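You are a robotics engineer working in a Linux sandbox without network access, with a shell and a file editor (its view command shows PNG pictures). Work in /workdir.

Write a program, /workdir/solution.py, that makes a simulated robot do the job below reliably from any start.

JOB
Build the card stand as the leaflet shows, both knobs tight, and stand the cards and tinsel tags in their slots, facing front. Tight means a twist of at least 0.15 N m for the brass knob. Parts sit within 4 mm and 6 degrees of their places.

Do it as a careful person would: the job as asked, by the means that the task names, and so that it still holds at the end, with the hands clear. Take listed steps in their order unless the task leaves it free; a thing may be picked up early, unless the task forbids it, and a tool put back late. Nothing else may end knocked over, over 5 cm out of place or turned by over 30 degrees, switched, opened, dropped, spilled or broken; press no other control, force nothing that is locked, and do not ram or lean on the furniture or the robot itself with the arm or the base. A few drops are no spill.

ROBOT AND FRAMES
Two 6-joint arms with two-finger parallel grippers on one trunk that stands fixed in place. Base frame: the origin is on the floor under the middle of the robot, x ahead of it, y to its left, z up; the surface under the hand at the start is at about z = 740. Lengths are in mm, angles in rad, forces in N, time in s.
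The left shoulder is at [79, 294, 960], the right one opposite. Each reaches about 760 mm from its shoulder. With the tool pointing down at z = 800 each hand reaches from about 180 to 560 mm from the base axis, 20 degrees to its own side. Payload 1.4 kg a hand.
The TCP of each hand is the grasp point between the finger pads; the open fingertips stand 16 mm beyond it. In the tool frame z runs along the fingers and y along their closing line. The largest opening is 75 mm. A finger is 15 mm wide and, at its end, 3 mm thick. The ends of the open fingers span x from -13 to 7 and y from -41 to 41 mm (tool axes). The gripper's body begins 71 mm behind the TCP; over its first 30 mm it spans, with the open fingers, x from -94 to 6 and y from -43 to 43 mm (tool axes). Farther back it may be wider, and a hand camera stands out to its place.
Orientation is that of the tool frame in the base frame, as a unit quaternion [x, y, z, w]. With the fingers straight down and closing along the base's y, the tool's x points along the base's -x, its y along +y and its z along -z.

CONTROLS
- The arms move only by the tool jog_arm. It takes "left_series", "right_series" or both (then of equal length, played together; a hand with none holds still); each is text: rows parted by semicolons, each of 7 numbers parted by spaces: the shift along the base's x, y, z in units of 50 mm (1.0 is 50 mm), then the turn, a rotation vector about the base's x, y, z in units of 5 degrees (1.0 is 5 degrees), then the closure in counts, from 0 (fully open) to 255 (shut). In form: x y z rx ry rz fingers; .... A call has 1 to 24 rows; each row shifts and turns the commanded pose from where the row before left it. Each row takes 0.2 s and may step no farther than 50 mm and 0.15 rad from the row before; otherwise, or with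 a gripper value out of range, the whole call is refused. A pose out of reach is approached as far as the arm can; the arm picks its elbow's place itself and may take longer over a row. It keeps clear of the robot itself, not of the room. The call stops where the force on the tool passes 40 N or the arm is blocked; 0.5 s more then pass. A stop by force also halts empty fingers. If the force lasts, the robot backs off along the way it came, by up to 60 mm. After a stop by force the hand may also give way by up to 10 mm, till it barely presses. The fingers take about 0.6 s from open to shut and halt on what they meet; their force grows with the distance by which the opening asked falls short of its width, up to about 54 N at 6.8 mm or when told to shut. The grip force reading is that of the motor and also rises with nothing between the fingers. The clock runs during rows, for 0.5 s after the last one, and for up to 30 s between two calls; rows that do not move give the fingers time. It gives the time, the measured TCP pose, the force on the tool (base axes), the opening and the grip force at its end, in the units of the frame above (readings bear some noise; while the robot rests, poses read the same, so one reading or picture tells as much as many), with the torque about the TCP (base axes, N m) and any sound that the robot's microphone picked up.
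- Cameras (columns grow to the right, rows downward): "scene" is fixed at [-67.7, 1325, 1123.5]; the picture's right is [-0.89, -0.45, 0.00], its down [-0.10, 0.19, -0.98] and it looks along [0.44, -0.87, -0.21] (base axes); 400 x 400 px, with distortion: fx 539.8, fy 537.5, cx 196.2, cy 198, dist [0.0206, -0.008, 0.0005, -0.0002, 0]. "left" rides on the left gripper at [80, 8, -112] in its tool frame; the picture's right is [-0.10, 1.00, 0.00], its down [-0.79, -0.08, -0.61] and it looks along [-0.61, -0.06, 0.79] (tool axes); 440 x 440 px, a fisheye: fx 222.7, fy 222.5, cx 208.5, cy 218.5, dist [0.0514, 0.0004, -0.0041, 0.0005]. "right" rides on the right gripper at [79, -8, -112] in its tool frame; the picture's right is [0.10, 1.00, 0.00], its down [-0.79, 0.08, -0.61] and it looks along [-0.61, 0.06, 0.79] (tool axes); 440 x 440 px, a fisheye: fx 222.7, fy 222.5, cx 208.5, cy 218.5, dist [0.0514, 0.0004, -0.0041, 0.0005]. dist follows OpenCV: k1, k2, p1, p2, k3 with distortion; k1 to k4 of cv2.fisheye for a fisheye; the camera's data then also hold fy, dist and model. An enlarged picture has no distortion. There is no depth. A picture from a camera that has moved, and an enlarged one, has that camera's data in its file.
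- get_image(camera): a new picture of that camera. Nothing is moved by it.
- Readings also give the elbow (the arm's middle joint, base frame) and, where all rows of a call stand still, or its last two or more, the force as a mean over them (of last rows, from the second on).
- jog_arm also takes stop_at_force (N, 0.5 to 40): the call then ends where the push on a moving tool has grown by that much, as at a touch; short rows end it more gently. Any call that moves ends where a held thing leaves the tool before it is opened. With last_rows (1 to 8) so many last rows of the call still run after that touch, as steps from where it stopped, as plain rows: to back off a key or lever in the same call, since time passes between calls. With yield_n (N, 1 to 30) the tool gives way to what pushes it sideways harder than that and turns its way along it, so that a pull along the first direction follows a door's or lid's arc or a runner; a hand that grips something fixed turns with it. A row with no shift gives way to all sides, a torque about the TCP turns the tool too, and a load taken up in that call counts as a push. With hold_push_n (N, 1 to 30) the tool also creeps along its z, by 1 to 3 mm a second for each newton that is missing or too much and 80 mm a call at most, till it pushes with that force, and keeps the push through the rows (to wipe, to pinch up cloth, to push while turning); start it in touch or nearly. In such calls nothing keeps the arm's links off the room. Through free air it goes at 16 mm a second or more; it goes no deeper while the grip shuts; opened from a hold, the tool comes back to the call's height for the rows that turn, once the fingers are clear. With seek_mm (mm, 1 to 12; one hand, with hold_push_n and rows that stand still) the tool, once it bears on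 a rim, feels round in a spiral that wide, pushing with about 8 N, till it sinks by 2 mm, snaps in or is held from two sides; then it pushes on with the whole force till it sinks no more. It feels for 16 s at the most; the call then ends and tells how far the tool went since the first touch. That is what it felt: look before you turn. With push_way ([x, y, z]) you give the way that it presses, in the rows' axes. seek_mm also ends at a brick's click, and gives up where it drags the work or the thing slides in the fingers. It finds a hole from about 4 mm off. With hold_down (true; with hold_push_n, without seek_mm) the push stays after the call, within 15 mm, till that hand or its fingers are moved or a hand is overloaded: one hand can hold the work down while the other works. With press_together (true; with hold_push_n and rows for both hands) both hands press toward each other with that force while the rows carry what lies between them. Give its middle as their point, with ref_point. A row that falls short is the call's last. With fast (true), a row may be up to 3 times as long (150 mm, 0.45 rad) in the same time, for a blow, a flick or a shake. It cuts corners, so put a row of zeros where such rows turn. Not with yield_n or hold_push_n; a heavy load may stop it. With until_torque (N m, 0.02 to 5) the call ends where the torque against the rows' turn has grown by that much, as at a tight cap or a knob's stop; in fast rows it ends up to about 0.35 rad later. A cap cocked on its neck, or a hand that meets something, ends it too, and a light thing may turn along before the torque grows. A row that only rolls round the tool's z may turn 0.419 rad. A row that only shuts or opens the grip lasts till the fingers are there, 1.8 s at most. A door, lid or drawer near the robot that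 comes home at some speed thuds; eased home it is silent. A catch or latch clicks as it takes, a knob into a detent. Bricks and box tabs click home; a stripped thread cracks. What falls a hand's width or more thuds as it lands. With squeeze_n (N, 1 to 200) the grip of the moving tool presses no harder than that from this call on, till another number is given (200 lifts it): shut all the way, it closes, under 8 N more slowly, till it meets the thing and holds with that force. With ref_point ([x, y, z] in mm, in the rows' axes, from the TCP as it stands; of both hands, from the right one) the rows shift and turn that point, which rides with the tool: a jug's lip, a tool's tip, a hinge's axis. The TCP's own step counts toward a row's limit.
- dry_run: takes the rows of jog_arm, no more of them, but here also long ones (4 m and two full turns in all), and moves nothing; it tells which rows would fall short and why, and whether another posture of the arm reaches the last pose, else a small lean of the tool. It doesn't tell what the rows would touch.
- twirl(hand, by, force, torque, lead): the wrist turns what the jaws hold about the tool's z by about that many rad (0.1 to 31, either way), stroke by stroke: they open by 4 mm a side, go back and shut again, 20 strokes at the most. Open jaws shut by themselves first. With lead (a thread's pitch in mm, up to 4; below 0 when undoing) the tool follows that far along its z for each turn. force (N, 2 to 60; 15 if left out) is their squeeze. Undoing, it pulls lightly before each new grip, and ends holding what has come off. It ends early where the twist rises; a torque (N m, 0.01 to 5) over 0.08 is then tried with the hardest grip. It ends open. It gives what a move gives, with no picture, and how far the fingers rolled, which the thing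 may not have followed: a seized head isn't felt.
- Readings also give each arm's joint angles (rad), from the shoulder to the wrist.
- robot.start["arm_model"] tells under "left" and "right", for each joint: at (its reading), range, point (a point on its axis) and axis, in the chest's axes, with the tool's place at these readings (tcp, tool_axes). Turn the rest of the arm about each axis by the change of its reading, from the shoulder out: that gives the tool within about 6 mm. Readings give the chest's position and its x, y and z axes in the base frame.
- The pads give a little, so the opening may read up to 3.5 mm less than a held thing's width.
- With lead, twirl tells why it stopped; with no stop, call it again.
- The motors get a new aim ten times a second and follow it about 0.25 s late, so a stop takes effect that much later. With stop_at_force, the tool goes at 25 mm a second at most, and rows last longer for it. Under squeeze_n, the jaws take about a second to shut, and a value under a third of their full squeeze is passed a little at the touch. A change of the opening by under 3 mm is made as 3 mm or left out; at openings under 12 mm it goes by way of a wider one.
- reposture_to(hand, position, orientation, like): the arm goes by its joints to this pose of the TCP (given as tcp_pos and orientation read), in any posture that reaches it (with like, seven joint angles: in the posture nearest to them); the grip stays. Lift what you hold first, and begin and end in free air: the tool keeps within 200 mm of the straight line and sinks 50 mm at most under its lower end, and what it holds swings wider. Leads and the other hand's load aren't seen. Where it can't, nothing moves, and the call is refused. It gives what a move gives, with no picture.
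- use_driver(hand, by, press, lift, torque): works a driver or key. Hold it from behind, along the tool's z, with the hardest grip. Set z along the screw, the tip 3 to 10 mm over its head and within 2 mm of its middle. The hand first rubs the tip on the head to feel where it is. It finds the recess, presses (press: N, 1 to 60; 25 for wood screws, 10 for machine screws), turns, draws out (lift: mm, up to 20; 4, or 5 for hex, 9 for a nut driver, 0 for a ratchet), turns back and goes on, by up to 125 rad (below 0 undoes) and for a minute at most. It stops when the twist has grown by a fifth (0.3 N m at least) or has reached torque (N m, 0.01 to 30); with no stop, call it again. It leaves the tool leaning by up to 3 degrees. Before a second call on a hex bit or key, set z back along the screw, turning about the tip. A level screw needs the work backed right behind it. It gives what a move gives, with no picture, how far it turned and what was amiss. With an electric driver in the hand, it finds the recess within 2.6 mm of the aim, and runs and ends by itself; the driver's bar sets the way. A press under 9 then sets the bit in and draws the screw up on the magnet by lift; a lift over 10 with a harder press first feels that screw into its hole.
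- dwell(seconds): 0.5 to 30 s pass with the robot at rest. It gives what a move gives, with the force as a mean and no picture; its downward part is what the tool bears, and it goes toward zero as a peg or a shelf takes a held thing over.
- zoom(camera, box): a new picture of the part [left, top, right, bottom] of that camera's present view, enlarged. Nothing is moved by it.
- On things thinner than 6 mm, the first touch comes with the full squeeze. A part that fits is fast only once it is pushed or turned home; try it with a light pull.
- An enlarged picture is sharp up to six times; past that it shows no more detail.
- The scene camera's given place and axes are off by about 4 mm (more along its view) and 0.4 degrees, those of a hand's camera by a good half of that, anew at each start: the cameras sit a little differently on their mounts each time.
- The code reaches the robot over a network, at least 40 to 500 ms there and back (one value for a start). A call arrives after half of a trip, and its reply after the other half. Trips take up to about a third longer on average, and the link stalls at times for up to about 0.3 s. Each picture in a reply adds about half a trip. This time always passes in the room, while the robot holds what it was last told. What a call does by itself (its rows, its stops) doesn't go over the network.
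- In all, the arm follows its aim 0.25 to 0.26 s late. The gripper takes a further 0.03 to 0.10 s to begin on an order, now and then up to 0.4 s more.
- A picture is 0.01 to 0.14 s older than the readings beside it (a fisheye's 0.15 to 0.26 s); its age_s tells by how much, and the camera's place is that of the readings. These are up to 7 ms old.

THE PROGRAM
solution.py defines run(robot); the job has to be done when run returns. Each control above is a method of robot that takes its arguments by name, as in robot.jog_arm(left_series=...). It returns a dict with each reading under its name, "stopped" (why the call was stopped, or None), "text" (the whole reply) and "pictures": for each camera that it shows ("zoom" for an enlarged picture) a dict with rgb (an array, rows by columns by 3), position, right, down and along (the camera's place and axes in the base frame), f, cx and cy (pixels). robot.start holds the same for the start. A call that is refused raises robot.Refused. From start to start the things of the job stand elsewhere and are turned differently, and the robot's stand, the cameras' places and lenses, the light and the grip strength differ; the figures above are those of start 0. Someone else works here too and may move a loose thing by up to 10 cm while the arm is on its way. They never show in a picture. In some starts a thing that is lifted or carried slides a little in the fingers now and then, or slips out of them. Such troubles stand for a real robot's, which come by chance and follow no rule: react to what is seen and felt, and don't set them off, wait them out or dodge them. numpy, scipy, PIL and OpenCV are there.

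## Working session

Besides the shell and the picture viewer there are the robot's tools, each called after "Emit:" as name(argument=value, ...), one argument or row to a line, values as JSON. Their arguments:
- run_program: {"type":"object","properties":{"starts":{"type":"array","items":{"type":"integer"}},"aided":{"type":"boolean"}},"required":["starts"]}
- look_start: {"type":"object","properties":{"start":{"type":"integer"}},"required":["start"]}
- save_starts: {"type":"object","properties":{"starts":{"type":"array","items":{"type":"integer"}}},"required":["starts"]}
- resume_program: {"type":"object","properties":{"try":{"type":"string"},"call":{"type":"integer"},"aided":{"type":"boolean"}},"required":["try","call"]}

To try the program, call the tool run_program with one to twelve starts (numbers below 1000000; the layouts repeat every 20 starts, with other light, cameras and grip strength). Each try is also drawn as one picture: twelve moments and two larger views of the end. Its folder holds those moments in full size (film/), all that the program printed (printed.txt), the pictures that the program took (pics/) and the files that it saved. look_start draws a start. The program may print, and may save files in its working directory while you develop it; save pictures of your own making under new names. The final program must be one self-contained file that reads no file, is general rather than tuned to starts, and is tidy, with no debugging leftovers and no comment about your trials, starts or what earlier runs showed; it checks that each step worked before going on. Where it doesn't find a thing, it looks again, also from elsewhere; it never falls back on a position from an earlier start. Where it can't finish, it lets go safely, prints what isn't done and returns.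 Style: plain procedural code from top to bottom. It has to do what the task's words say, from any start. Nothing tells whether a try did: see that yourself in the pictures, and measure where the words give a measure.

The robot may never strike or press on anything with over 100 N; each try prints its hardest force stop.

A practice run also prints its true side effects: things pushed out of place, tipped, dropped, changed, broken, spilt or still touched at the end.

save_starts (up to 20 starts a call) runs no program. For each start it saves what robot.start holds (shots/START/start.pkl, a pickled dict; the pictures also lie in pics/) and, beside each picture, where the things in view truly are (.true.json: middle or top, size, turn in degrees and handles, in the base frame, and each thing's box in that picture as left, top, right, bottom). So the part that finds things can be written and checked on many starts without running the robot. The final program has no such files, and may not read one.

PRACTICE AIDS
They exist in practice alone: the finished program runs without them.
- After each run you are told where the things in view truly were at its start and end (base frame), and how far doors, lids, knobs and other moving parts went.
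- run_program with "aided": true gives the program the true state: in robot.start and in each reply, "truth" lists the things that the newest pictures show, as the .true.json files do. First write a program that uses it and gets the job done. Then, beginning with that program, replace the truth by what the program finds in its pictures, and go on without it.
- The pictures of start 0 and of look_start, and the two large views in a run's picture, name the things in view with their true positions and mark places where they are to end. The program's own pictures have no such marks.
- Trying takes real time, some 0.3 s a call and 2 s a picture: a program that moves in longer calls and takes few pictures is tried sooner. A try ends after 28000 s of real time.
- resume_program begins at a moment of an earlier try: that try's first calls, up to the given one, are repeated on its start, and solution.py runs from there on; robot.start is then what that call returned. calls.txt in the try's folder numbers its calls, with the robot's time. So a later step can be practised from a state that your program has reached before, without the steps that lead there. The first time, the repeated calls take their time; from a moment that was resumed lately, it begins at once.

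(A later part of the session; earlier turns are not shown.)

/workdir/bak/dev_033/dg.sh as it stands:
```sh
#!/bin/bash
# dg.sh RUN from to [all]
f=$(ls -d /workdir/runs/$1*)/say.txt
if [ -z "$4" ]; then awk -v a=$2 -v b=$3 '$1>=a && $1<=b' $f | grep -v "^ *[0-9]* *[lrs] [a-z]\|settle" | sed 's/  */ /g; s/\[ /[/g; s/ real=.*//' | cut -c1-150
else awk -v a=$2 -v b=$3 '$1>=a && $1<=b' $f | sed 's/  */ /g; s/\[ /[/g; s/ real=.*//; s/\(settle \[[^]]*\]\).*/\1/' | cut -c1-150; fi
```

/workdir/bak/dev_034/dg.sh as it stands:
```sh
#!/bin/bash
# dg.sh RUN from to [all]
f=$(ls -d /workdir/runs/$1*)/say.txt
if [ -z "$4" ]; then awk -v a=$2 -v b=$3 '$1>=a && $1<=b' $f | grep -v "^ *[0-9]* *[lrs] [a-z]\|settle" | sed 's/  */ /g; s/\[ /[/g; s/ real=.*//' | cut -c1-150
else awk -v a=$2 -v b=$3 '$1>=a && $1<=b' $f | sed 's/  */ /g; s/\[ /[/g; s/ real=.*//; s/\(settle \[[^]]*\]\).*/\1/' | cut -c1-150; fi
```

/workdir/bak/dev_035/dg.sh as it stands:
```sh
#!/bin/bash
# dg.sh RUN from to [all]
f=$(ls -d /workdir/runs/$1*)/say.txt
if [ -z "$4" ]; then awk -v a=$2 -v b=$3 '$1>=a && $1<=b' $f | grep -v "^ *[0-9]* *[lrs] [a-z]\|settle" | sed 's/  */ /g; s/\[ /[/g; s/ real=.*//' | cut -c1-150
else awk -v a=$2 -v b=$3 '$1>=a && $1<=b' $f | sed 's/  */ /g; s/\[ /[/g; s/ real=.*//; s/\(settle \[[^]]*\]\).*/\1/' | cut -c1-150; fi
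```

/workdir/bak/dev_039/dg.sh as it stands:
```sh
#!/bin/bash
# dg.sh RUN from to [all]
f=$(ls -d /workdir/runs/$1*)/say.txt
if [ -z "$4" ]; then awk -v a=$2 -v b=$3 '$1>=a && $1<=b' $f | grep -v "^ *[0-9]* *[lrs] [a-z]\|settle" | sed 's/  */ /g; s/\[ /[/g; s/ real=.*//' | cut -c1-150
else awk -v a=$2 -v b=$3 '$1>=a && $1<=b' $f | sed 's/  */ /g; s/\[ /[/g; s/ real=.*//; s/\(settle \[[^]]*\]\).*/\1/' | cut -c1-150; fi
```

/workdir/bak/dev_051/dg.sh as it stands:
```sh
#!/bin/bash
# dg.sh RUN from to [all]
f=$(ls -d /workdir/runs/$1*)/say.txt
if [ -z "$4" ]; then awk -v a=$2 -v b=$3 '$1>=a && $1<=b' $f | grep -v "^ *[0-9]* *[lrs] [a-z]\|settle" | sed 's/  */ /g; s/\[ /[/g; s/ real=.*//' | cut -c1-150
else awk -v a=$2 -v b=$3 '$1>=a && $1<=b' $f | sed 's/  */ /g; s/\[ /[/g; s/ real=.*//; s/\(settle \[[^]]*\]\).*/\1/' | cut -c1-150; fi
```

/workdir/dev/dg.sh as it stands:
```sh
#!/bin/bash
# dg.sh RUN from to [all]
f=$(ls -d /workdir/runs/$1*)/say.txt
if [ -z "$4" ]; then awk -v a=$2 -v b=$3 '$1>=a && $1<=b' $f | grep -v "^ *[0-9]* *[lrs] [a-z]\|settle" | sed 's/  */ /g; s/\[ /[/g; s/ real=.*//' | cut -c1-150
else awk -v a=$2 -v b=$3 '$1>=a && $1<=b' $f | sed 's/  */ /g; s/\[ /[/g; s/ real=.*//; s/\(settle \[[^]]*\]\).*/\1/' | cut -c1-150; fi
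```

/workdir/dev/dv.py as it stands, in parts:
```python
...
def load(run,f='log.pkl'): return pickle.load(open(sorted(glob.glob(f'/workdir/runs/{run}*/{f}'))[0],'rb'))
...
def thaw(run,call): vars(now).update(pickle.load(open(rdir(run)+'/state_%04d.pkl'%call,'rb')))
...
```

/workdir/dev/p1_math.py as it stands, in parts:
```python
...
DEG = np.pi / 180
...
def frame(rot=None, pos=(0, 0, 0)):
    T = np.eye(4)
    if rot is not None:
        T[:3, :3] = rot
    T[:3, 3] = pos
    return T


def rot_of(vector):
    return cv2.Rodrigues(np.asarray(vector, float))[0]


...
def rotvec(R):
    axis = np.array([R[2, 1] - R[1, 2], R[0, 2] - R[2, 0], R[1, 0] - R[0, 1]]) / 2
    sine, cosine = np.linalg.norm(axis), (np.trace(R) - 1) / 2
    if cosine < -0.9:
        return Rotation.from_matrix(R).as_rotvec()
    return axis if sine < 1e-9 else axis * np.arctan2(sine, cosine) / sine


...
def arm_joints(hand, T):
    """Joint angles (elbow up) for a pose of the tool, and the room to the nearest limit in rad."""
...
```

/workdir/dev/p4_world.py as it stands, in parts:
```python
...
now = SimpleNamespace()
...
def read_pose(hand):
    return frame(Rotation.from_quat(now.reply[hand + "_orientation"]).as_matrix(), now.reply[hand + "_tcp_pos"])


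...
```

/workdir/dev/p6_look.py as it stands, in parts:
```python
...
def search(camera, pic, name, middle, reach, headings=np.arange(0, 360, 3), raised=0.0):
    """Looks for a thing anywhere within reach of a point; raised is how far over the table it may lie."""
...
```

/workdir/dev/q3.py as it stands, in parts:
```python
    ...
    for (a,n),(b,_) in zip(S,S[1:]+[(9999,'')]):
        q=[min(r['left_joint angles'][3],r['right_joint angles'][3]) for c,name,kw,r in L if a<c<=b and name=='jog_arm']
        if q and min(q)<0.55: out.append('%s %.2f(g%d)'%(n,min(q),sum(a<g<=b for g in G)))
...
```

```bash
cd /workdir/dev; ./dg.sh 059_start145 462 690 | cut -c1-150 | grep -v "refind\|doubt" | awk 'NR<135'
```

```text
 463 glide [-0.7 -0.6 6.6 | -0.3 -0.0 0.1] [6.7 6.5] [3.3, -3.3, 1.2]
 464 circle -80 [-0.1 2.7 6.2] ang -79.0 j6 -0.08 0.06 23.6 
 465 circle -80 [1.4 2.6 11.5] ang -79.2 j6 -0.05 0.07 23.6 
 466 gap l [0.9 -1.5 7.2] -0.3 ['m0.87 w13', 'm0.87 w29'] [7.6]
 467 gap r [0.1 -1.9 6.5] -0.1 ['m0.88 w12', 'm0.89 w43'] [7.6 6.2]
 468 circle -80 [2.2 1.2 7.3] ang -79.4 j6 -0.05 0.07 23.6 
 471 circle 0 [4.1 -2.4 16.3] ang -0.6 j6 0.07 -0.05 43.6 
 472 == tighten knob 1 t=1123
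 472 range 20 -80 [0.7 -0.1 -0.7]
 479 aim 0.8485795329212844 [1.9 2.1]
 481 circle 20 [1.2 1. 0.7] ang 19.4 j6 0.06 -0.05 43.6 
 482 gap l [-2.7 0.1 6.7] -0.2 ['m0.95 w19', 'm0.77 w34'] [6.]
 483 gap r [-0.4 -1.5 6.2] -0.1 ['m0.84 w4', 'm0.85 w34'] [6.]
 485 circle -80 [1.1 0.3 -0.2] ang -79.6 j6 -0.07 0.09 24.4 
 487 circle 20 [2.2 1.8 1.1] ang 18.6 j6 0.22 -0.05 42.4 
 489 circle -80 [0.7 -0.3 0.5] ang -80.7 j6 0.00 0.08 24.5 
 491 circle 20 [2.3 2.3 0.7] ang 18.8 j6 0.20 -0.07 42.5 
 493 circle -80 [0.9 -1. 0.5] ang -80.5 j6 -0.03 0.05 24.6 
 495 circle 20 [2.5 2. 0.8] ang 18.7 j6 0.20 -0.08 41.6 
 496 gap l [-2.8 0.7 5.5] -0.2 ['m0.97 w18', 'm0.72 w36'] [4.9]
 497 gap r [-0.9 -0.2 5.2] -0.1 ['m0.91 w4', 'm0.82 w33'] [4.9]
 499 circle -80 [1. -0.6 0.4] ang -80.5 j6 -0.02 0.09 24.4 
 501 circle 20 [3. 3.2 1.1] ang 17.7 j6 0.39 -0.08 42.4 
 503 circle -80 [-0. -1.4 1.5] ang -81.4 j6 0.02 0.11 24.3 
 505 circle 20 [4. 4.2 1.9] ang 16.9 j6 0.58 -0.06 42.4 
 507 circle -80 [-0.7 -2.4 1.6] ang -82.4 j6 0.05 0.03 24.4 
 509 circle 20 [4.3 4.6 2.2] ang 17.0 j6 0.57 -0.04 42.4 
 510 gap l [-2.1 1. 4.5] -0.1 ['m0.97 w14', 'm0.64 w35'] [4.2]
 511 gap r [-1.1 -0.3 4.3] -0.1 ['m0.91 w4', 'm0.80 w34'] [4.2]
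 513 circle -80 [-1.3 -2.6 1.9] ang -82.5 j6 0.06 0.03 24.4 
 515 circle 20 [4.9 4.8 2.8] ang 16.9 j6 0.58 -0.05 42.4 
 517 circle -80 [-3.3 -3.6 1.4] ang -82.5 j6 0.07 0.08 24.8 
 519 circle 20 [6.1 5.4 3. ] ang 15.4 j6 0.84 -0.04 41.7 
 525 circle 0 [4.7 6.4 -2.4] ang -3.6 j6 0.77 0.03 44.2 
 526 TROUBLE knob 1 the knob 1 is not on its stud
 530 == do_step knob 1 t=1254
 530 == tighten knob 1 t=1254
 530 range 20 -80 [0.7 -0.1 -0.7]
 538 aim 0.8802049624858762 [0.4 0. ]
 540 circle 20 [3.3 3.1 2.1] ang 15.6 j6 0.80 -0.04 41.2 
 541 gap l [1.1 0.7 3.8] -0.1 ['m0.97 w14', 'm0.69 w32'] [3.9]
 542 gap r [-0.5 -1.6 4.4] -0.2 ['m0.77 w5', 'm0.84 w38'] [3.9 4. ]
 544 circle -80 [-4.1 -5.3 2.2] ang -83.3 j6 0.11 0.08 24.8 
 546 circle 20 [3.6 3.4 2.5] ang 15.5 j6 0.81 -0.07 41.7 
 548 circle -80 [-3.7 -5.5 1.4] ang -83.4 j6 0.11 0.12 24.5 
 550 circle 20 [3.3 3. 2.3] ang 15.8 j6 0.80 -0.05 42.5 
 552 circle -80 [-3.3 -4.1 2.2] ang -83.2 j6 0.12 0.08 24.5 
 554 circle 20 [3. 4.3 2.7] ang 15.7 j6 0.81 -0.02 42.5 
 555 gap l [-0.7 0.2 3.2] -0.1 ['m0.98 w14', 'm0.69 w32'] [3.2]
 556 gap r [-1.2 -1.8 3.3] -0.2 ['m0.84 w5', 'm0.80 w36'] [3.2 2.8]
 558 circle -80 [-3.9 -4.8 2.8] ang -83.4 j6 0.11 0.08 24.6 
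 560 circle 20 [2.5 3.2 2.4] ang 15.5 j6 0.81 -0.06 41.6 
 562 circle -80 [-5.5 -4.1 1.8] ang -83.1 j6 0.09 0.1 24.8 
 564 circle 20 [3.2 3.6 2.5] ang 15.7 j6 0.81 -0.09 41.7 
 566 circle -80 [-5. -4.6 2. ] ang -83.4 j6 0.10 0.09 24.8 
 568 circle 20 [3.3 5.2 2.7] ang 14.8 j6 1.02 -0.07 41.8 
 569 gap l [0.5 0.8 2.2] -0.1 ['m0.97 w14', 'm0.80 w28'] [2.3]
 570 gap r [-1. -1.3 2.6] -0.2 ['m1.00 w5', 'm0.79 w37'] [2.3 2.2]
 576 circle 0 [16.2 31.3 15.4] ang -0.1 j6 1.05 0.06 43.6 
 577 TROUBLE knob 1 the knob 1 is not on its stud
 580 == do_step knob 1 t=1368
 580 == tighten knob 1 t=1368
 580 range 25 -80 [0.7 -0.1 -0.7]
 588 aim 0.7446928171701722 [0.7 -0.1]
 590 circle 25 [3.8 5.1 2.8] ang 19.6 j6 0.95 -0.06 41.0 
 591 gap l [-2.4 -0.2 2.4] -0.1 ['m0.98 w15', 'm0.69 w27'] [2.3]
 592 gap r [-1. -2.4 3. ] -0.3 ['m1.00 w6', 'm0.85 w32'] [2.3 2.1]
 598 circle 0 [17.8 31.8 17.1] ang 0.0 j6 1.07 0.04 43.9 
 599 TROUBLE knob 1 the knob 1 is not on its stud
 603 == do_step knob 1 t=1415
 603 == tighten knob 1 t=1415
 603 range 25 -80 [0.7 -0.1 -0.7]
 611 aim 0.797198957199959 [-0.6 0.1]
 613 circle 25 [2.4 5.1 4.1] ang 19.8 j6 0.93 -0.12 41.2 
 614 gap l [-2.8 -0.2 2.7] -0.1 ['m0.98 w14', 'm0.72 w27'] [2.5]
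 615 gap r [0.2 -2.2 2.8] -0.3 ['m1.00 w5', 'm0.80 w30'] [2.5 2.2]
 621 circle 0 [15.1 33.5 16.5] ang -0.3 j6 1.07 0.08 43.5 
 622 TROUBLE knob 1 the knob 1 is not on its stud
 626 == do_step knob 1 t=1461
 626 == tighten knob 1 t=1461
 626 range 25 -80 [0.7 -0.1 -0.7]
 634 aim 0.8392158756865015 [-1.2 0.3]
 636 circle 25 [3. 4.7 4.2] ang 19.8 j6 0.96 -0.06 41.0 
 637 gap l [-1.4 0.5 2.6] -0.1 ['m0.98 w14', 'm0.70 w29'] [2.6]
 638 gap r [-1.1 -2.7 3.4] -0.3 ['m0.93 w7', 'm0.86 w36'] [2.6 2.5]
 644 circle 0 [14.9 34.2 14.2] ang -0.0 j6 1.06 0.04 43.3 
 645 TROUBLE knob 1 the knob 1 is not on its stud
 649 == do_step knob 1 t=1510
 649 == tighten knob 1 t=1510
 649 range 25 -80 [0.7 -0.1 -0.7]
 657 aim 0.8395361348617353 [-0.4 -0.3]
 659 circle 25 [2.6 3.8 2.7] ang 19.6 j6 0.98 -0.01 43.8 
 660 gap l [-0.4 0.6 2.5] -0.0 ['m0.98 w15', 'm0.82 w28'] [2.5]
 661 gap r [-0.2 -2.8 3.1] -0.3 ['m1.00 w6', 'm0.82 w38'] [2.5 2.4]
 663 circle -80 [-5.5 -1.6 2.5] ang -81.6 j6 -0.10 0.67 24.5 
 665 circle 25 [3. 3.1 3. ] ang 19.7 j6 0.95 -0.05 42.5 
 666 gap l [-1.2 0.3 2. ] -0.1 ['m0.96 w14', 'm0.76 w26'] [2.]
 667 gap r [-1.8 -2.3 2. ] -0.2 ['m1.00 w7', 'm0.81 w36'] [2. 1.3]
 669 circle 15 [3.9 0.6 3.2] ang 12.3 j6 0.82 0.07 24.0 
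 670 circle 6 [4.3 -0.1 3.4] ang 2.8 j6 0.81 0.04 24.0 
 671 circle -4 [2.4 -1.2 3.2] ang -6.5 j6 0.74 0.06 24.0 
 672 circle -13 [1.1 -2.1 3.2] ang -16.5 j6 0.65 0.08 24.0 
 673 circle -23 [-0.4 -3. 3. ] ang -26.3 j6 0.55 0.11 24.0 
 674 circle -32 [-0.7 -4.1 2.1] ang -36.0 j6 0.42 0.1 24.0 
 675 circle -42 [-3. -4. 2.1] ang -45.8 j6 0.32 0.08 24.0 
 676 circle -51 [-4. -4.4 2. ] ang -55.0 j6 0.16 0.04 24.0 
 677 circle -61 [-5.3 -4.4 2.4] ang -64.3 j6 0.05 0.09 24.0 
 678 circle -70 [-5.9 -3.5 2.9] ang -72.4 j6 -0.12 0.56 24.0 
 679 circle -80 [-7.4 -3.2 2.1] ang -81.4 j6 -0.13 0.7 23.9 
 681 STOPPED stopped in row 1 (left hand): the force on the tool passed its limit at 40 N (the readings are from after the stop); the commanded pose i
 682 circle 0 [3.5 0.4 2. ] ang -0.5 j6 0.12 -0.08 43.9 
 683 == do_step winter card t=1580
 685 close_on right winter card pad [0. 0. 113.] z [0. 0.3 -1. ]
 690 glide [1.4 0.0 31.9 | -0.3 0.0 0.1] [-79.9 -81. ] [-2.8, 0.2, -2.5]
 690 hand_over right
```

```bash
cd /workdir/dev; python3 - <<'E'
from dv import *
log=load('059_start145')
for c,name,kw,r in log:
    if c in (485,486,487,489,491,501,505,519,520,521,522,523,524):
        print(c,name,{k:(v if 'series' not in k else len(v.split(';'))) for k,v in kw.items()}, r['left_joint angles'], r['time_s'], r['text'][:230].replace('\n',' | '))
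E
```

```text
485 jog_arm {'left_series': 14} [0.52, 0.892, 0.0, 0.668, 1.101, 0.883, -0.873] 1145.8 time_s: 1145.8 | left_tcp_pos: [496.2, -41.6, 977.5] | left_orientation: [0.648, 0.65, -0.283, 0.279] | left_contact_force: [-6.1, 1.4, 0.4] | left_wrist_torque: [0.0, -0.07, 0.09] | left_width: 24.4 | left_grip_force: 16.6 | left_joint angles:
486 jog_arm {'left_series': 1} [0.524, 0.89, 0.0, 0.667, 1.1, 0.883, -0.871] 1147.9 time_s: 1147.9 | left_tcp_pos: [495.7, -42.9, 978.2] | left_orientation: [0.649, 0.649, -0.283, 0.28] | left_contact_force: [0.2, -0.1, -0.3] | left_mean force: [-0.25, 0.07, -0.27] | left_wrist_torque: [-0.03, 0.0, -0.03] | left_width: 42.4 | 
487 jog_arm {'left_series': 14} [0.819, 0.803, 0.0, 0.834, 0.965, 2.208, 0.78] 1151.5 time_s: 1151.5 | left_tcp_pos: [488.1, -49.3, 977.2] | left_orientation: [-0.066, 0.917, 0.029, 0.393] | left_contact_force: [-4.5, 6.2, -2.6] | left_wrist_torque: [-0.02, 0.01, -0.05] | left_width: 42.4 | left_grip_force: 0.0 | left_joint angl
489 jog_arm {'left_series': 14} [0.513, 0.824, 0.0, 0.81, 0.991, 0.853, -0.887] 1157.3 time_s: 1157.3 | left_tcp_pos: [495.7, -41.5, 977.9] | left_orientation: [0.652, 0.634, -0.289, 0.299] | left_contact_force: [-8.5, 0.7, -0.2] | left_wrist_torque: [0.01, -0.05, 0.08] | left_width: 24.5 | left_grip_force: 16.5 | left_joint angl
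491 jog_arm {'left_series': 14} [0.819, 0.803, 0.0, 0.834, 0.967, 2.213, 0.785] 1162.5 time_s: 1162.5 | left_tcp_pos: [488.2, -48.8, 976.8] | left_orientation: [-0.068, 0.916, 0.03, 0.393] | left_contact_force: [-5.0, 7.2, -2.0] | left_wrist_torque: [-0.06, -0.03, -0.07] | left_width: 42.5 | left_grip_force: 0.1 | left_joint angl
501 jog_arm {'left_series': 14} [0.831, 0.784, 0.0, 0.887, 0.913, 2.251, 0.747] 1186.3 time_s: 1186.3 | left_tcp_pos: [488.4, -48.4, 976.8] | left_orientation: [-0.053, 0.909, 0.042, 0.41] | left_contact_force: [-4.6, 7.9, -1.6] | left_wrist_torque: [-0.03, -0.01, -0.08] | left_width: 42.4 | left_grip_force: 0.1 | left_joint angl
505 jog_arm {'left_series': 14} [0.845, 0.764, 0.0, 0.942, 0.853, 2.302, 0.709] 1197.3 time_s: 1197.3 | left_tcp_pos: [488.7, -48.1, 977.1] | left_orientation: [-0.041, 0.9, 0.057, 0.431] | left_contact_force: [-3.7, 6.4, -1.7] | left_wrist_torque: [-0.06, -0.04, -0.06] | left_width: 42.4 | left_grip_force: 0.1 | left_joint angle
519 jog_arm {'left_series': 14} [0.853, 0.737, 0.0, 1.016, 0.77, 2.335, 0.654] 1232.3 time_s: 1232.3 | left_tcp_pos: [490.2, -47.2, 977.7] | left_orientation: [-0.026, 0.891, 0.064, 0.449] | left_contact_force: [-1.9, 1.4, -0.2] | left_wrist_torque: [-0.01, 0.01, -0.04] | left_width: 41.7 | left_grip_force: 0.1 | left_joint angl
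520 jog_arm {'left_series': 10} [0.855, 0.747, 0.0, 1.007, 0.775, 2.347, 0.668] 1235.2 time_s: 1235.2 | left_tcp_pos: [490.7, -47.3, 975.1] | left_orientation: [-0.032, 0.889, 0.068, 0.451] | left_contact_force: [1.9, -2.1, -0.1] | left_wrist_torque: [-0.02, -0.01, 0.02] | left_width: 41.7 | left_grip_force: 0.0 | left_joint angl
521 jog_arm {'left_series': 10} [0.812, 0.801, 0.0, 0.815, 0.976, 2.295, 0.757] 1238.0 time_s: 1238.0 | left_tcp_pos: [498.2, -33.9, 989.9] | left_orientation: [-0.072, 0.902, 0.062, 0.421] | left_contact_force: [-1.7, 3.4, -1.6] | left_wrist_torque: [-0.04, -0.01, -0.03] | left_width: 41.7 | left_grip_force: 0.2 | left_joint ang
522 jog_arm {'left_series': 1, 'squeeze_n': 15} [0.813, 0.799, 0.0, 0.812, 0.977, 2.295, 0.761] 1241.2 time_s: 1241.2 | left_tcp_pos: [497.5, -35.2, 991.4] | left_orientation: [-0.073, 0.902, 0.06, 0.422] | left_contact_force: [0.6, -0.8, 0.0] | left_mean force: [-0.14, 0.52, -0.51] | left_wrist_torque: [0.0, -0.01, -0.01] | left_width: 0.0 | le
523 jog_arm {'left_series': 2, 'squeeze_n': 200} [0.859, 0.735, 0.0, 1.019, 0.735, 2.456, 0.593] 1242.4 time_s: 1242.4 | left_tcp_pos: [499.2, -34.9, 990.0] | left_orientation: [-0.023, 0.867, 0.111, 0.486] | left_contact_force: [4.1, -4.7, 2.1] | left_wrist_torque: [-0.02, 0.04, -0.01] | left_width: 0.0 | left_grip_force: 0.1 | left_joint angles
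524 jog_arm {'left_series': 1} [0.85, 0.731, 0.0, 1.023, 0.735, 2.477, 0.585] 1244.2 time_s: 1244.2 | left_tcp_pos: [502.1, -27.7, 993.0] | left_orientation: [-0.026, 0.863, 0.122, 0.49] | left_contact_force: [1.6, -1.6, 1.1] | left_mean force: [1.41, -1.46, 1.43] | left_wrist_torque: [0.06, 0.04, 0.03] | left_width: 44.2 | lef
```

```bash
cd /workdir/dev; cat p1_math.py | sed -n '/JOINT_LOW/,$p' | head -90; python3 - <<'E'
from dv import *
log=load('059_start145')
thaw('059_start145',472)
aim=now.arms['left'].aim
for c,name,kw,r in log:
    if 472<c<=505 and 'left_series' in kw:
        qs=[]
        for row in kw['left_series'].split(';'):
            v=np.array(row.split(),float)
            aim=frame(rot_of(v[3:6]*5*DEG)@aim[:3,:3],aim[:3,3]+50*v[:3]); qs.append(arm_joints('left',aim)[0])
        qs=np.array(qs)
        rd=np.array(r['left_joint angles'])
        if len(qs)>5: print(c,'min',qs.min(0),'max',qs.max(0),'end',qs[-1],'read',np.delete(rd,2), len(r['text']))
E
```

```text
JOINT_LOW = np.array([-2.58, -1.53, 0.035, -1.535, 0.1, -2.059])
JOINT_HIGH = np.array([3.01, 2.05, 3.05, 1.535, 3.04, 2.059])


def arm_chain(hand, q):
    """The tool's pose, and a point on each joint's axis and that axis."""
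    s = SIDE[hand]
    steps = [((60, 300 * s, 960), (0, 0, -s), q[0]),
             ((SHOULDER_OUT, 0, 0), (0, 1, 0), q[1]),
             ((0, 0, UPPER_ARM), (0, 1, 0), q[2]),
             ((-FOREARM[1], 0, FOREARM[0]), (0, 1, 0), q[3]),
             ((0, 0, WRIST_LINK), (-s, 0, 0), q[4] - np.pi / 2),
             ((0, 0, 0), (0, 0, -s), q[5])]
    R, p, points, axes = np.eye(3), np.zeros(3), [], []
    for offset, axis, angle in steps:
        p = p + R @ offset
        points.append(p)
        axes.append(R @ axis)
        R = R @ rot_of(np.multiply(axis, angle))
    return frame(R, p + R @ (TCP_ASIDE, 0, TCP_BACK)), np.array(points), np.array(axes)


def arm_pose(hand, q):
    return arm_chain(hand, q)[0]


def arm_jacobian(hand, q):
    """The tool's step in its own axes for a turn of each joint."""
    T, points, axes = arm_chain(hand, q)
    return np.vstack([(np.cross(axes, T[:3, 3] - points) @ T[:3, :3]).T, (axes @ T[:3, :3]).T])


def arm_joints(hand, T):
    """Joint angles (elbow up) for a pose of the tool, and the room to the nearest limit in rad."""
    s = SIDE[hand]
    wrist = apply(T, (-TCP_ASIDE, 0, -TCP_BACK)) - (60, 300 * s, 960)
    head = np.arctan2(wrist[1], wrist[0])
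    R = rot_of((0, 0, -head)) @ T[:3, :3]
    pitch = np.arctan2(R[0, 2], R[2, 2])
    swing = np.arcsin(np.clip(R[1, 2], -1, 1))
    roll = np.arctan2(R[1, 0], R[1, 1])
    out = np.hypot(wrist[0], wrist[1]) - SHOULDER_OUT - WRIST_LINK * np.sin(pitch)
    up = wrist[2] - WRIST_LINK * np.cos(pitch)
    fore, far = np.hypot(*FOREARM), np.hypot(out, up)
    bend = np.arccos(np.clip((far ** 2 - UPPER_ARM ** 2 - fore ** 2) / (2 * UPPER_ARM * fore), -1, 0.988))      # never quite straight
    lift = np.arctan2(out, up) - np.arctan2(fore * np.sin(bend), UPPER_ARM + fore * np.cos(bend))
    elbow = bend + np.arctan2(FOREARM[1], FOREARM[0])
    nod = (pitch - lift - elbow + np.pi) % (2 * np.pi) - np.pi
    q = np.array([-s * head, lift, elbow, nod, np.pi / 2 + s * swing, -s * roll])
    room = min(np.min(q - JOINT_LOW), np.min(JOINT_HIGH - q), (UPPER_ARM + fore - far) / 100)
    return q, room


def tool_pose(pos, yaw=0.0, pitch=0.0, toward=0.0):
    """The tool turned by yaw from pointing down, then its fingers swung by pitch toward a heading."""
    return shift(*pos) @ turn_z(toward) @ turn_y(-pitch) @ turn_z(yaw - toward) @ turn_y(180)
476 min [0.76 0.53 1.14 0.62 1.93 0.43] max [0.79 0.62 1.17 0.7  1.98 0.48] end [0.76 0.62 1.14 0.64 1.96 0.45] read [0.76 0.61 1.16 0.64 1.96 0.45] 790
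477 min [0.76 0.6  1.15 0.63 1.93 0.43] max [0.77 0.63 1.18 0.68 1.98 0.48] end [0.76 0.63 1.15 0.65 1.95 0.45] read [0.76 0.62 1.15 0.65 1.95 0.45] 789
478 min [0.76 0.6  1.15 0.63 1.93 0.43] max [0.77 0.63 1.18 0.68 1.98 0.48] end [0.76 0.63 1.15 0.65 1.95 0.45] read [0.76 0.62 1.15 0.65 1.95 0.45] 786
485 min [ 0.5   0.54  0.66  0.53  0.9  -0.89] max [0.8  0.91 1.33 1.14 2.12 0.74] end [ 0.5   0.91  0.66  1.14  0.9  -0.89] read [ 0.52  0.89  0.67  1.1   0.88 -0.87] 790
487 min [ 0.51  0.53  0.8   0.49  0.91 -0.79] max [0.81 0.83 1.33 1.01 2.18 0.82] end [0.81 0.82 0.8  1.01 2.18 0.82] read [0.82 0.8  0.83 0.96 2.21 0.78] 791
489 min [ 0.5   0.54  0.66  0.53  0.9  -0.89] max [0.8  0.91 1.33 1.14 2.12 0.74] end [ 0.5   0.91  0.66  1.14  0.9  -0.89] read [ 0.51  0.82  0.81  0.99  0.85 -0.89] 793
491 min [ 0.51  0.53  0.8   0.49  0.91 -0.79] max [0.81 0.83 1.33 1.01 2.18 0.82] end [0.81 0.82 0.8  1.01 2.18 0.82] read [0.82 0.8  0.83 0.97 2.21 0.79] 792
493 min [ 0.5   0.54  0.66  0.53  0.9  -0.89] max [0.8  0.91 1.33 1.14 2.12 0.74] end [ 0.5   0.91  0.66  1.14  0.9  -0.89] read [ 0.52  0.82  0.82  0.98  0.86 -0.88] 792
495 min [ 0.51  0.53  0.8   0.49  0.91 -0.79] max [0.81 0.83 1.33 1.01 2.18 0.82] end [0.81 0.82 0.8  1.01 2.18 0.82] read [0.82 0.8  0.84 0.96 2.22 0.78] 791
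499 min [ 0.5   0.54  0.66  0.53  0.9  -0.89] max [0.8  0.91 1.33 1.14 2.12 0.74] end [ 0.5   0.91  0.66  1.14  0.9  -0.89] read [ 0.51  0.82  0.82  0.98  0.85 -0.88] 798
501 min [ 0.51  0.53  0.8   0.49  0.91 -0.79] max [0.81 0.83 1.33 1.01 2.18 0.82] end [0.81 0.82 0.8  1.01 2.18 0.82] read [0.83 0.78 0.89 0.91 2.25 0.75] 789
503 min [ 0.5   0.54  0.66  0.53  0.9  -0.89] max [0.8  0.91 1.33 1.14 2.12 0.74] end [ 0.5   0.91  0.66  1.14  0.9  -0.89] read [ 0.51  0.75  0.96  0.86  0.82 -0.89] 796
505 min [ 0.51  0.53  0.8   0.49  0.91 -0.79] max [0.81 0.83 1.33 1.01 2.18 0.82] end [0.81 0.82 0.8  1.01 2.18 0.82] read [0.84 0.76 0.94 0.85 2.3  0.71] 790
```

```bash
cd /workdir/dev; python3 - <<'E'
from dv import *
log=load('059_start145')
for c,name,kw,r in log:
    if c in (486,490,500,):
        print(c,kw, r['text'])
for c,name,kw,r in log:
    if 483<c<520 and name=='jog_arm':
        print(c,len(kw['left_series'].split(';')),r['time_s'],r['left_contact_force'],r['left_wrist_torque'],r['left_width'],np.delete(r['left_joint angles'],2),r['left_tcp_pos'])
E
```

```text
486 {'left_series': '0.00000 0.00000 0.00000 0.00000 0.00000 0.00000 112'} time_s: 1147.9
left_tcp_pos: [495.7, -42.9, 978.2]
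left_orientation: [0.649, 0.649, -0.283, 0.28]
left_contact_force: [0.2, -0.1, -0.3]
left_mean force: [-0.25, 0.07, -0.27]
left_wrist_torque: [-0.03, 0.0, -0.03]
left_width: 42.4
left_grip_force: 0.0
left_joint angles: [0.524, 0.89, 0.0, 0.667, 1.1, 0.883, -0.871]
left_elbow: [255.1, 188.1, 1125.9]
left hand out of reach, approached as far as the arm can: row 1 (row 1: the arm can't take that pose from this posture; short by 0.0 mm and 0.052 rad)
right_tcp_pos: [502.0, -227.1, 1043.1]
right_orientation: [-0.411, 0.702, 0.389, 0.433]
right_contact_force: [-1.2, 0.4, -0.2]
right_mean force: [-1.0, 0.42, -0.28]
right_wrist_torque: [-0.02, 0.05, -0.02]
right_width: 29.9
right_grip_force: 0.1
right_joint angles: [-0.162, 0.436, 0.0, 1.351, 0.953, 0.358, -0.941]
right_elbow: [189.9, -321.0, 1199.1]
left joints allow a turn about the tool's z of: [1.047, -0.349]
chest position: [0.1, 0.0, 960.0]
chest axes: [[1.0, 0.0, 0.0], [0.0, 1.0, 0.0], [0.0, 0.0, 1.0]]
490 {'left_series': '0.00000 0.00000 0.00000 0.00000 0.00000 0.00000 112'} time_s: 1158.9
left_tcp_pos: [495.6, -42.6, 978.9]
left_orientation: [0.652, 0.633, -0.289, 0.3]
left_contact_force: [1.6, -0.6, 0.8]
left_mean force: [1.32, -0.9, 0.5]
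left_wrist_torque: [0.0, 0.02, 0.04]
left_width: 42.5
left_grip_force: 0.0
left_joint angles: [0.515, 0.822, 0.0, 0.808, 0.99, 0.852, -0.887]
left_elbow: [246.2, 195.2, 1140.0]
right_tcp_pos: [502.2, -227.1, 1043.0]
right_orientation: [-0.411, 0.702, 0.389, 0.433]
right_contact_force: [-1.3, 1.1, -0.2]
right_mean force: [-0.83, 0.58, -0.1]
right_wrist_torque: [-0.03, 0.02, -0.01]
right_width: 29.9
right_grip_force: 0.1
right_joint angles: [-0.162, 0.436, 0.0, 1.351, 0.953, 0.358, -0.941]
right_elbow: [189.9, -321.0, 1199.1]
left joints allow a turn about the tool's z of: [1.047, -0.349]
chest position: [0.1, 0.0, 960.0]
chest axes: [[1.0, 0.0, 0.0], [0.0, 1.0, 0.0], [0.0, 0.0, 1.0]]
500 {'left_series': '0.00000 0.00000 0.00000 0.00000 0.00000 0.00000 112'} time_s: 1182.7
left_tcp_pos: [495.4, -43.2, 979.1]
left_orientation: [0.652, 0.633, -0.289, 0.301]
left_contact_force: [-0.2, 0.6, -0.4]
left_mean force: [0.19, -0.53, -0.11]
left_wrist_torque: [0.0, 0.02, 0.0]
left_width: 42.4
left_grip_force: 0.0
left_joint angles: [0.517, 0.819, 0.0, 0.817, 0.981, 0.853, -0.881]
left_elbow: [245.0, 194.9, 1140.9]
left hand out of reach, approached as far as the arm can: row 1 (row 1: the arm can't take that pose from this posture; short by 0.0 mm and 0.052 rad)
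right_tcp_pos: [502.4, -226.9, 1042.8]
right_orientation: [-0.411, 0.701, 0.39, 0.433]
right_contact_force: [-0.5, 0.9, 0.3]
right_mean force: [-0.69, 0.36, 0.0]
right_wrist_torque: [-0.04, 0.07, -0.04]
right_width: 29.9
right_grip_force: 0.1
right_joint angles: [-0.162, 0.438, 0.0, 1.349, 0.953, 0.356, -0.941]
right_elbow: [189.9, -321.0, 1199.1]
left joints allow a turn about the tool's z of: [1.047, -2.967]
chest position: [0.1, 0.0, 960.0]
chest axes: [[1.0, 0.0, 0.0], [0.0, 1.0, 0.0], [0.0, 0.0, 1.0]]
484 1 1142.2 [-1.7, 2.7, -0.2] [-0.03, 0.0, -0.02] 24.4 [0.81 0.82 0.8  1.   2.17 0.81] [488.0, -50.3, 976.6]
485 14 1145.8 [-6.1, 1.4, 0.4] [0.0, -0.07, 0.09] 24.4 [ 0.52  0.89  0.67  1.1   0.88 -0.87] [496.2, -41.6, 977.5]
486 1 1147.9 [0.2, -0.1, -0.3] [-0.03, 0.0, -0.03] 42.4 [ 0.52  0.89  0.67  1.1   0.88 -0.87] [495.7, -42.9, 978.2]
487 14 1151.5 [-4.5, 6.2, -2.6] [-0.02, 0.01, -0.05] 42.4 [0.82 0.8  0.83 0.96 2.21 0.78] [488.1, -49.3, 977.2]
488 1 1153.7 [-2.4, 3.3, 0.4] [-0.03, -0.04, -0.01] 24.5 [0.82 0.81 0.82 0.98 2.21 0.79] [487.6, -49.4, 977.4]
489 14 1157.3 [-8.5, 0.7, -0.2] [0.01, -0.05, 0.08] 24.5 [ 0.51  0.82  0.81  0.99  0.85 -0.89] [495.7, -41.5, 977.9]
490 1 1158.9 [1.6, -0.6, 0.8] [0.0, 0.02, 0.04] 42.5 [ 0.52  0.82  0.81  0.99  0.85 -0.89] [495.6, -42.6, 978.9]
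491 14 1162.5 [-5.0, 7.2, -2.0] [-0.06, -0.03, -0.07] 42.5 [0.82 0.8  0.83 0.97 2.21 0.79] [488.2, -48.8, 976.8]
492 1 1164.8 [-2.7, 4.3, 0.4] [-0.03, -0.03, 0.02] 24.6 [0.82 0.81 0.83 0.97 2.21 0.79] [487.9, -49.1, 977.1]
493 14 1168.4 [-7.5, 0.3, -0.1] [-0.03, -0.02, 0.05] 24.6 [ 0.52  0.82  0.82  0.98  0.86 -0.88] [495.8, -42.2, 978.0]
494 1 1170.0 [1.7, -0.5, 0.2] [0.0, 0.03, -0.01] 41.6 [ 0.52  0.82  0.82  0.98  0.86 -0.88] [495.7, -42.7, 978.9]
495 14 1173.6 [-3.4, 7.4, -3.1] [-0.04, -0.01, -0.08] 41.6 [0.82 0.8  0.84 0.96 2.22 0.78] [488.3, -49.2, 976.8]
498 1 1177.0 [-3.3, 5.0, -0.2] [-0.03, -0.03, -0.04] 24.5 [0.82 0.81 0.82 0.98 2.22 0.79] [488.0, -49.2, 977.2]
499 14 1180.6 [-6.7, 0.6, 0.9] [-0.05, -0.05, 0.09] 24.4 [ 0.51  0.82  0.82  0.98  0.85 -0.88] [496.0, -41.8, 977.9]
500 1 1182.7 [-0.2, 0.6, -0.4] [0.0, 0.02, 0.0] 42.4 [ 0.52  0.82  0.82  0.98  0.85 -0.88] [495.4, -43.2, 979.1]
501 14 1186.3 [-4.6, 7.9, -1.6] [-0.03, -0.01, -0.08] 42.4 [0.83 0.78 0.89 0.91 2.25 0.75] [488.4, -48.4, 976.8]
502 1 1188.5 [-1.9, 3.5, 0.1] [-0.01, 0.02, -0.06] 24.3 [0.83 0.79 0.87 0.93 2.26 0.75] [488.4, -48.9, 977.7]
503 14 1192.1 [-5.6, 0.7, 0.9] [0.01, 0.0, 0.11] 24.3 [ 0.51  0.75  0.96  0.86  0.82 -0.89] [494.7, -41.9, 978.7]
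504 1 1193.7 [0.6, -1.0, 0.4] [-0.01, 0.01, 0.0] 42.4 [ 0.51  0.75  0.95  0.86  0.82 -0.89] [494.5, -43.1, 979.9]
505 14 1197.3 [-3.7, 6.4, -1.7] [-0.06, -0.04, -0.06] 42.4 [0.84 0.76 0.94 0.85 2.3  0.71] [488.7, -48.1, 977.1]
506 1 1199.7 [-0.6, 0.5, 0.9] [0.0, -0.04, -0.02] 24.5 [0.85 0.78 0.92 0.87 2.3  0.72] [488.9, -49.8, 977.5]
507 14 1203.3 [-1.3, -0.8, 0.5] [-0.07, 0.03, 0.03] 24.4 [ 0.5   0.71  1.04  0.78  0.79 -0.9 ] [493.9, -42.2, 978.5]
508 1 1205.4 [-0.7, -0.3, 0.0] [-0.05, 0.02, 0.01] 42.4 [ 0.5   0.71  1.04  0.78  0.79 -0.89] [493.1, -44.0, 979.5]
509 14 1209.1 [-4.7, 6.8, -2.9] [0.02, 0.01, -0.04] 42.4 [0.84 0.77 0.93 0.86 2.3  0.71] [489.0, -47.7, 977.4]
512 1 1212.4 [-3.1, 4.3, 0.3] [-0.09, -0.06, -0.04] 24.6 [0.85 0.78 0.92 0.86 2.3  0.72] [489.0, -51.2, 977.8]
513 14 1216.0 [-8.6, 1.0, -1.0] [-0.01, 0.03, 0.03] 24.4 [ 0.5   0.72  1.03  0.79  0.79 -0.9 ] [493.4, -42.4, 978.8]
514 1 1217.7 [0.2, -1.3, 0.8] [0.0, 0.0, 0.0] 42.4 [ 0.5   0.72  1.03  0.79  0.78 -0.9 ] [492.8, -43.3, 979.8]
515 14 1221.3 [-3.3, 5.7, -2.9] [-0.05, 0.01, -0.05] 42.4 [0.84 0.77 0.93 0.86 2.3  0.71] [489.5, -47.5, 977.9]
516 1 1223.5 [-2.0, 4.2, -0.3] [-0.03, -0.02, -0.05] 25.0 [0.84 0.78 0.92 0.87 2.3  0.72] [489.5, -48.9, 977.6]
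517 14 1227.1 [-8.1, 0.7, 0.6] [-0.02, 0.09, 0.08] 24.8 [ 0.5   0.7   1.06  0.77  0.79 -0.89] [491.4, -43.4, 978.3]
518 1 1228.7 [0.1, -0.9, -0.5] [-0.01, 0.01, -0.02] 41.7 [ 0.5   0.7   1.06  0.77  0.79 -0.89] [491.0, -44.3, 979.5]
519 14 1232.3 [-1.9, 1.4, -0.2] [-0.01, 0.01, -0.04] 41.7 [0.85 0.74 1.02 0.77 2.33 0.65] [490.2, -47.2, 977.7]
```

```bash
cd /workdir/dev; sed -n '/^def begin/,/^def zzz/p' p4_world.py | head -30; grep -n "def read_joints" -A6 p4_world.py; cat > oor.py <<'E'
from dv import *
import re
for d in sorted(glob.glob('/workdir/runs/05[389]_*')):
    try: log=pickle.load(open(d+'/log.pkl','rb'))
    except Exception as e: continue
    out=[]
    for c,name,kw,r in log:
        m=re.search(r"(\w+) hand out of reach.*?row (\d+) \((.*?)short by ([\d.]+) mm and ([\d.]+) rad", r['text'])
        if m:
            rows=kw[m[1]+'_series'].split(';'); v=np.array(rows[int(m[2])-1].split(),float)
            out.append('%d%s %s/%d step %.0f,%.2f short %s,%s %s'%(c,m[1][0],m[2],len(rows),50*np.linalg.norm(v[:3]),5*DEG*np.linalg.norm(v[3:6]),m[4],m[5],m[3][7:30]))
        elif 'out of reach' in r['text']: out.append('%d ??? %s'%(c,r['text'].split('out of reach')[1][:150]))
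    if out: print(d[-12:]); print('   '+'\n   '.join(out[:7]), len(out))
E
python3 oor.py
```

```text
def begin(robot):
    now.robot, now.reply, now.cov, now.things, now.arms = robot, robot.start, np.zeros((0, 0)), {}, {}
    now.rng, now.furniture = np.random.default_rng(0), [(TABLE, np.eye(4)), (TRUNK, np.eye(4))]
    now.meetings, now.whim, now.steps = {hand: [] for hand in HANDS}, 0.0, {}
    now.lenses = {camera: prepare(picture) for camera, picture in robot.start["pictures"].items()}
    now.gains = {camera: np.ones(3) for camera in now.lenses}
    for hand in HANDS:
        now.arms[hand] = SimpleNamespace(error=np.zeros(len(ARM_SPREAD)), at=add_state(np.diag(ARM_SPREAD ** 2)),
                                         aim=read_pose(hand), sag=np.zeros(6), going=np.zeros(6), opening=75.0, held=None)
        mount = inv(read_pose(hand)) @ now.lenses[hand]["pose"]
        add_thing(hand + " camera", None, hand, mount, spread(1.5, 0.25))
    add_thing("scene camera", None, None, now.lenses["scene"]["pose"], spread(5, 0.5))


def arm_truth(hand, q):
    """Where the tool truly is at these readings, and its step for each of the arm's errors."""
    error = now.arms[hand].error
    T, points, axes = arm_chain(hand, q)
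    middles = [points[0], (points[1] + points[2]) / 2, (points[2] + points[3]) / 2, (points[3] + points[4]) / 2,
               points[4], apply(T, (-44, 0, -115))]
    mass = np.array([0, 1.4, 1.0, 0.45, 0.4, 0.7])
    torque = np.array([np.cross(mass[j:] @ (middles[j:] - points[j]), (0, 0, -0.00981)) @ axes[j] for j in range(6)])
    q = q + error[:6] + error[6:12] * torque
    T, J = arm_pose(hand, q), arm_jacobian(hand, q)
    forearm = turn_z(-SIDE[hand] * q[0] / DEG) @ turn_y((q[1] + q[2]) / DEG)
    slope = np.hstack([J, J * torque, adjoint(inv(T) @ shift(*points[0])), adjoint(inv(T) @ forearm)[:, :3], np.eye(6)])
    return T @ step_pose(slope[:, 12:] @ error[12:]), slope


def locate(name):
28:def read_joints(hand):
29-    return np.array(now.reply[hand + "_joint angles"])[[0, 1, 3, 4, 5, 6]]
30-
31-
32-def begin(robot):
33-    now.robot, now.reply, now.cov, now.things, now.arms = robot, robot.start, np.zeros((0, 0)), {}, {}
34-    now.rng, now.furniture = np.random.default_rng(0), [(TABLE, np.eye(4)), (TRUNK, np.eye(4))]
053_start123
   624l 1/1 step 0,0.00 short 0.0,0.052 the arm can't take that 1
053_start124
   725r 1/3 step 6,0.03 short 7.0,0.017 the arm would meet the 
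   728r 1/5 step 6,0.01 short 3.0,0.0 the arm would meet the 
   729r 1/21 step 17,0.01 short 14.0,0.0 the arm would meet the 
   730r 1/19 step 17,0.00 short 17.0,0.0 the arm would meet the 
   731r 1/23 step 17,0.01 short 17.0,0.0 the arm would meet the 
   1166r 12/23 step 3,0.13 short 3.0,0.105  the arm would meet the
   1173r 6/9 step 12,0.12 short 7.0,0.07 the arm would meet the  13
053_start129
   181l 3/3 step 3,0.03 short 3.0,0.035 the arm would meet the 
   190l 1/14 step 6,0.00 short 5.0,0.0 the arm would meet the 
   191l 1/1 step 4,0.01 short 4.0,0.017 the arm would meet the 
   193l 1/5 step 5,0.00 short 5.0,0.0 the arm would meet the 
   198l 2/4 step 11,0.13 short 3.0,0.035 the arm would meet the 
   203l 9/24 step 8,0.13 short 5.0,0.07 the arm would meet the 
   205l 1/17 step 6,0.07 short 6.0,0.07 the arm would meet the  7
058_start133
   141l 5/24 step 6,0.03 short 4.0,0.017 the arm would meet the  1
059_start145
   26l 9/11 step 6,0.03 short 6.0,0.035 the arm would meet the 
   27l 1/1 step 7,0.03 short 6.0,0.035 the arm would meet the 
   486l 1/1 step 0,0.00 short 0.0,0.052 the arm can't take that
   500l 1/1 step 0,0.00 short 0.0,0.052 the arm can't take that
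   504l 1/1 step 0,0.00 short 0.0,0.052 the arm can't take that
   518l 1/1 step 0,0.00 short 0.0,0.052 the arm can't take that
   567l 1/1 step 0,0.00 short 0.0,0.052 the arm can't take that 7
059_start147
   693r 1/3 step 6,0.03 short 3.0,0.017 the arm would meet the  1
059_start149
   496l 1/1 step 0,0.00 short 0.0,0.052 the arm can't take that
   752l 3/4 step 12,0.07 short 6.0,0.035 the arm would meet the 
   753l 1/5 step 17,0.03 short 13.0,0.017 the arm would meet the  3
059_start150
   144l 8/11 step 6,0.04 short 4.0,0.035 the arm would meet the  1
```

```bash
cd /workdir/dev; cat > t145.py <<'E'
from dv import *
np.set_printoptions(precision=3,suppress=True,linewidth=170)
log=load('059_start145')
thaw('059_start145',472)
aim=now.arms['left'].aim
for c,name,kw,r in log:
    if 472<c<=520 and 'left_series' in kw:
        for row in kw['left_series'].split(';'):
            v=np.array(row.split(),float)
            aim=frame(rot_of(v[3:6]*5*DEG)@aim[:3,:3],aim[:3,3]+50*v[:3])
        now.reply=r; T=read_pose('left')
        rv=rotvec(T[:3,:3]@aim[:3,:3].T)
        print(c,len(kw['left_series'].split(';')),(T-aim)[:3,3].round(1),rv,'%.3f'%np.linalg.norm(rv),'OOR' if 'out of reach' in r['text'] else '')
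        if 'out of reach' in r['text']: aim=frame(T[:3,:3],aim[:3,3])
E
python3 t145.py
```

```text
473 3 [ 2.3 -1.2  3. ] [-0.009 -0.009 -0.005] 0.013 
476 13 [-4.8 -1.9  1.5] [-0.001 -0.    -0.008] 0.008 
477 11 [-3.2 -3.2  3.1] [-0.007 -0.005 -0.008] 0.012 
478 10 [-2.  -2.9  3.8] [-0.005 -0.005 -0.007] 0.010 
480 1 [-1.9 -2.8  3.6] [-0.005 -0.005 -0.007] 0.010 
481 4 [0.4 0.1 3.3] [-0.004 -0.004 -0.007] 0.009 
484 1 [ 0.8 -0.6  2.8] [-0.005 -0.004 -0.005] 0.008 
485 14 [ -0.5 -11.1  13.2] [-0.038 -0.033 -0.011] 0.052 
486 1 [ -1.  -12.4  13.9] [-0.039 -0.036 -0.013] 0.055 OOR
487 14 [0.9 0.2 3.4] [-0.011  0.002 -0.008] 0.014 
488 1 [0.4 0.1 3.6] [-0.01   0.001 -0.001] 0.010 
489 14 [ -1.  -11.   13.6] [-0.039 -0.027 -0.016] 0.050 
490 1 [ -1.1 -12.1  14.6] [-0.041 -0.029 -0.017] 0.053 
491 14 [1.  0.7 3. ] [-0.011  0.001 -0.004] 0.011 
492 1 [0.7 0.4 3.3] [-0.009 -0.001 -0.003] 0.009 
493 14 [ -0.9 -11.7  13.7] [-0.038 -0.03  -0.012] 0.050 
494 1 [ -1.  -12.2  14.6] [-0.041 -0.03  -0.013] 0.053 
495 14 [1.1 0.3 3. ] [-0.007 -0.005 -0.005] 0.010 
498 1 [0.8 0.3 3.4] [-0.007 -0.001 -0.002] 0.007 
499 14 [ -0.7 -11.3  13.6] [-0.039 -0.028 -0.012] 0.050 
500 1 [ -1.3 -12.7  14.8] [-0.042 -0.03  -0.016] 0.054 OOR
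501 14 [1.2 1.1 3. ] [-0.01   0.004 -0.005] 0.012 
502 1 [1.2 0.6 3.9] [-0.006  0.003  0.001] 0.007 
503 14 [ -2.  -11.4  14.4] [-0.043 -0.03  -0.01 ] 0.053 
504 1 [ -2.2 -12.6  15.6] [-0.046 -0.031 -0.011] 0.056 OOR
505 14 [1.5 1.4 3.3] [-0.007  0.002 -0.004] 0.008 
506 1 [ 1.7 -0.3  3.7] [-0.011  0.003 -0.001] 0.011 
507 14 [ -2.8 -11.7  14.2] [-0.037 -0.023 -0.013] 0.046 
508 1 [ -3.6 -13.5  15.2] [-0.038 -0.022 -0.014] 0.046 
509 14 [1.8 1.8 3.6] [-0.006  0.004 -0.001] 0.007 
512 1 [ 1.8 -1.7  4. ] [-0.018 -0.002  0.002] 0.019 
513 14 [ -3.3 -11.9  14.5] [-0.037 -0.015 -0.017] 0.044 
514 1 [ -3.9 -12.8  15.5] [-0.041 -0.016 -0.022] 0.049 
515 14 [1.6 1.5 4.1] [-0.005  0.001 -0.003] 0.006 
516 1 [1.6 0.1 3.8] [-0.012  0.001  0.003] 0.013 
517 14 [ -2.4 -10.5  13.9] [-0.04  -0.022 -0.016] 0.048 
518 1 [ -2.8 -11.4  15.1] [-0.042 -0.022 -0.016] 0.050 OOR
519 14 [2.3 1.8 3.9] [-0.007  0.003 -0.009] 0.012 
520 10 [ 5.3 -1.  -2.6] [-0.005 -0.003  0.005] 0.008 
```

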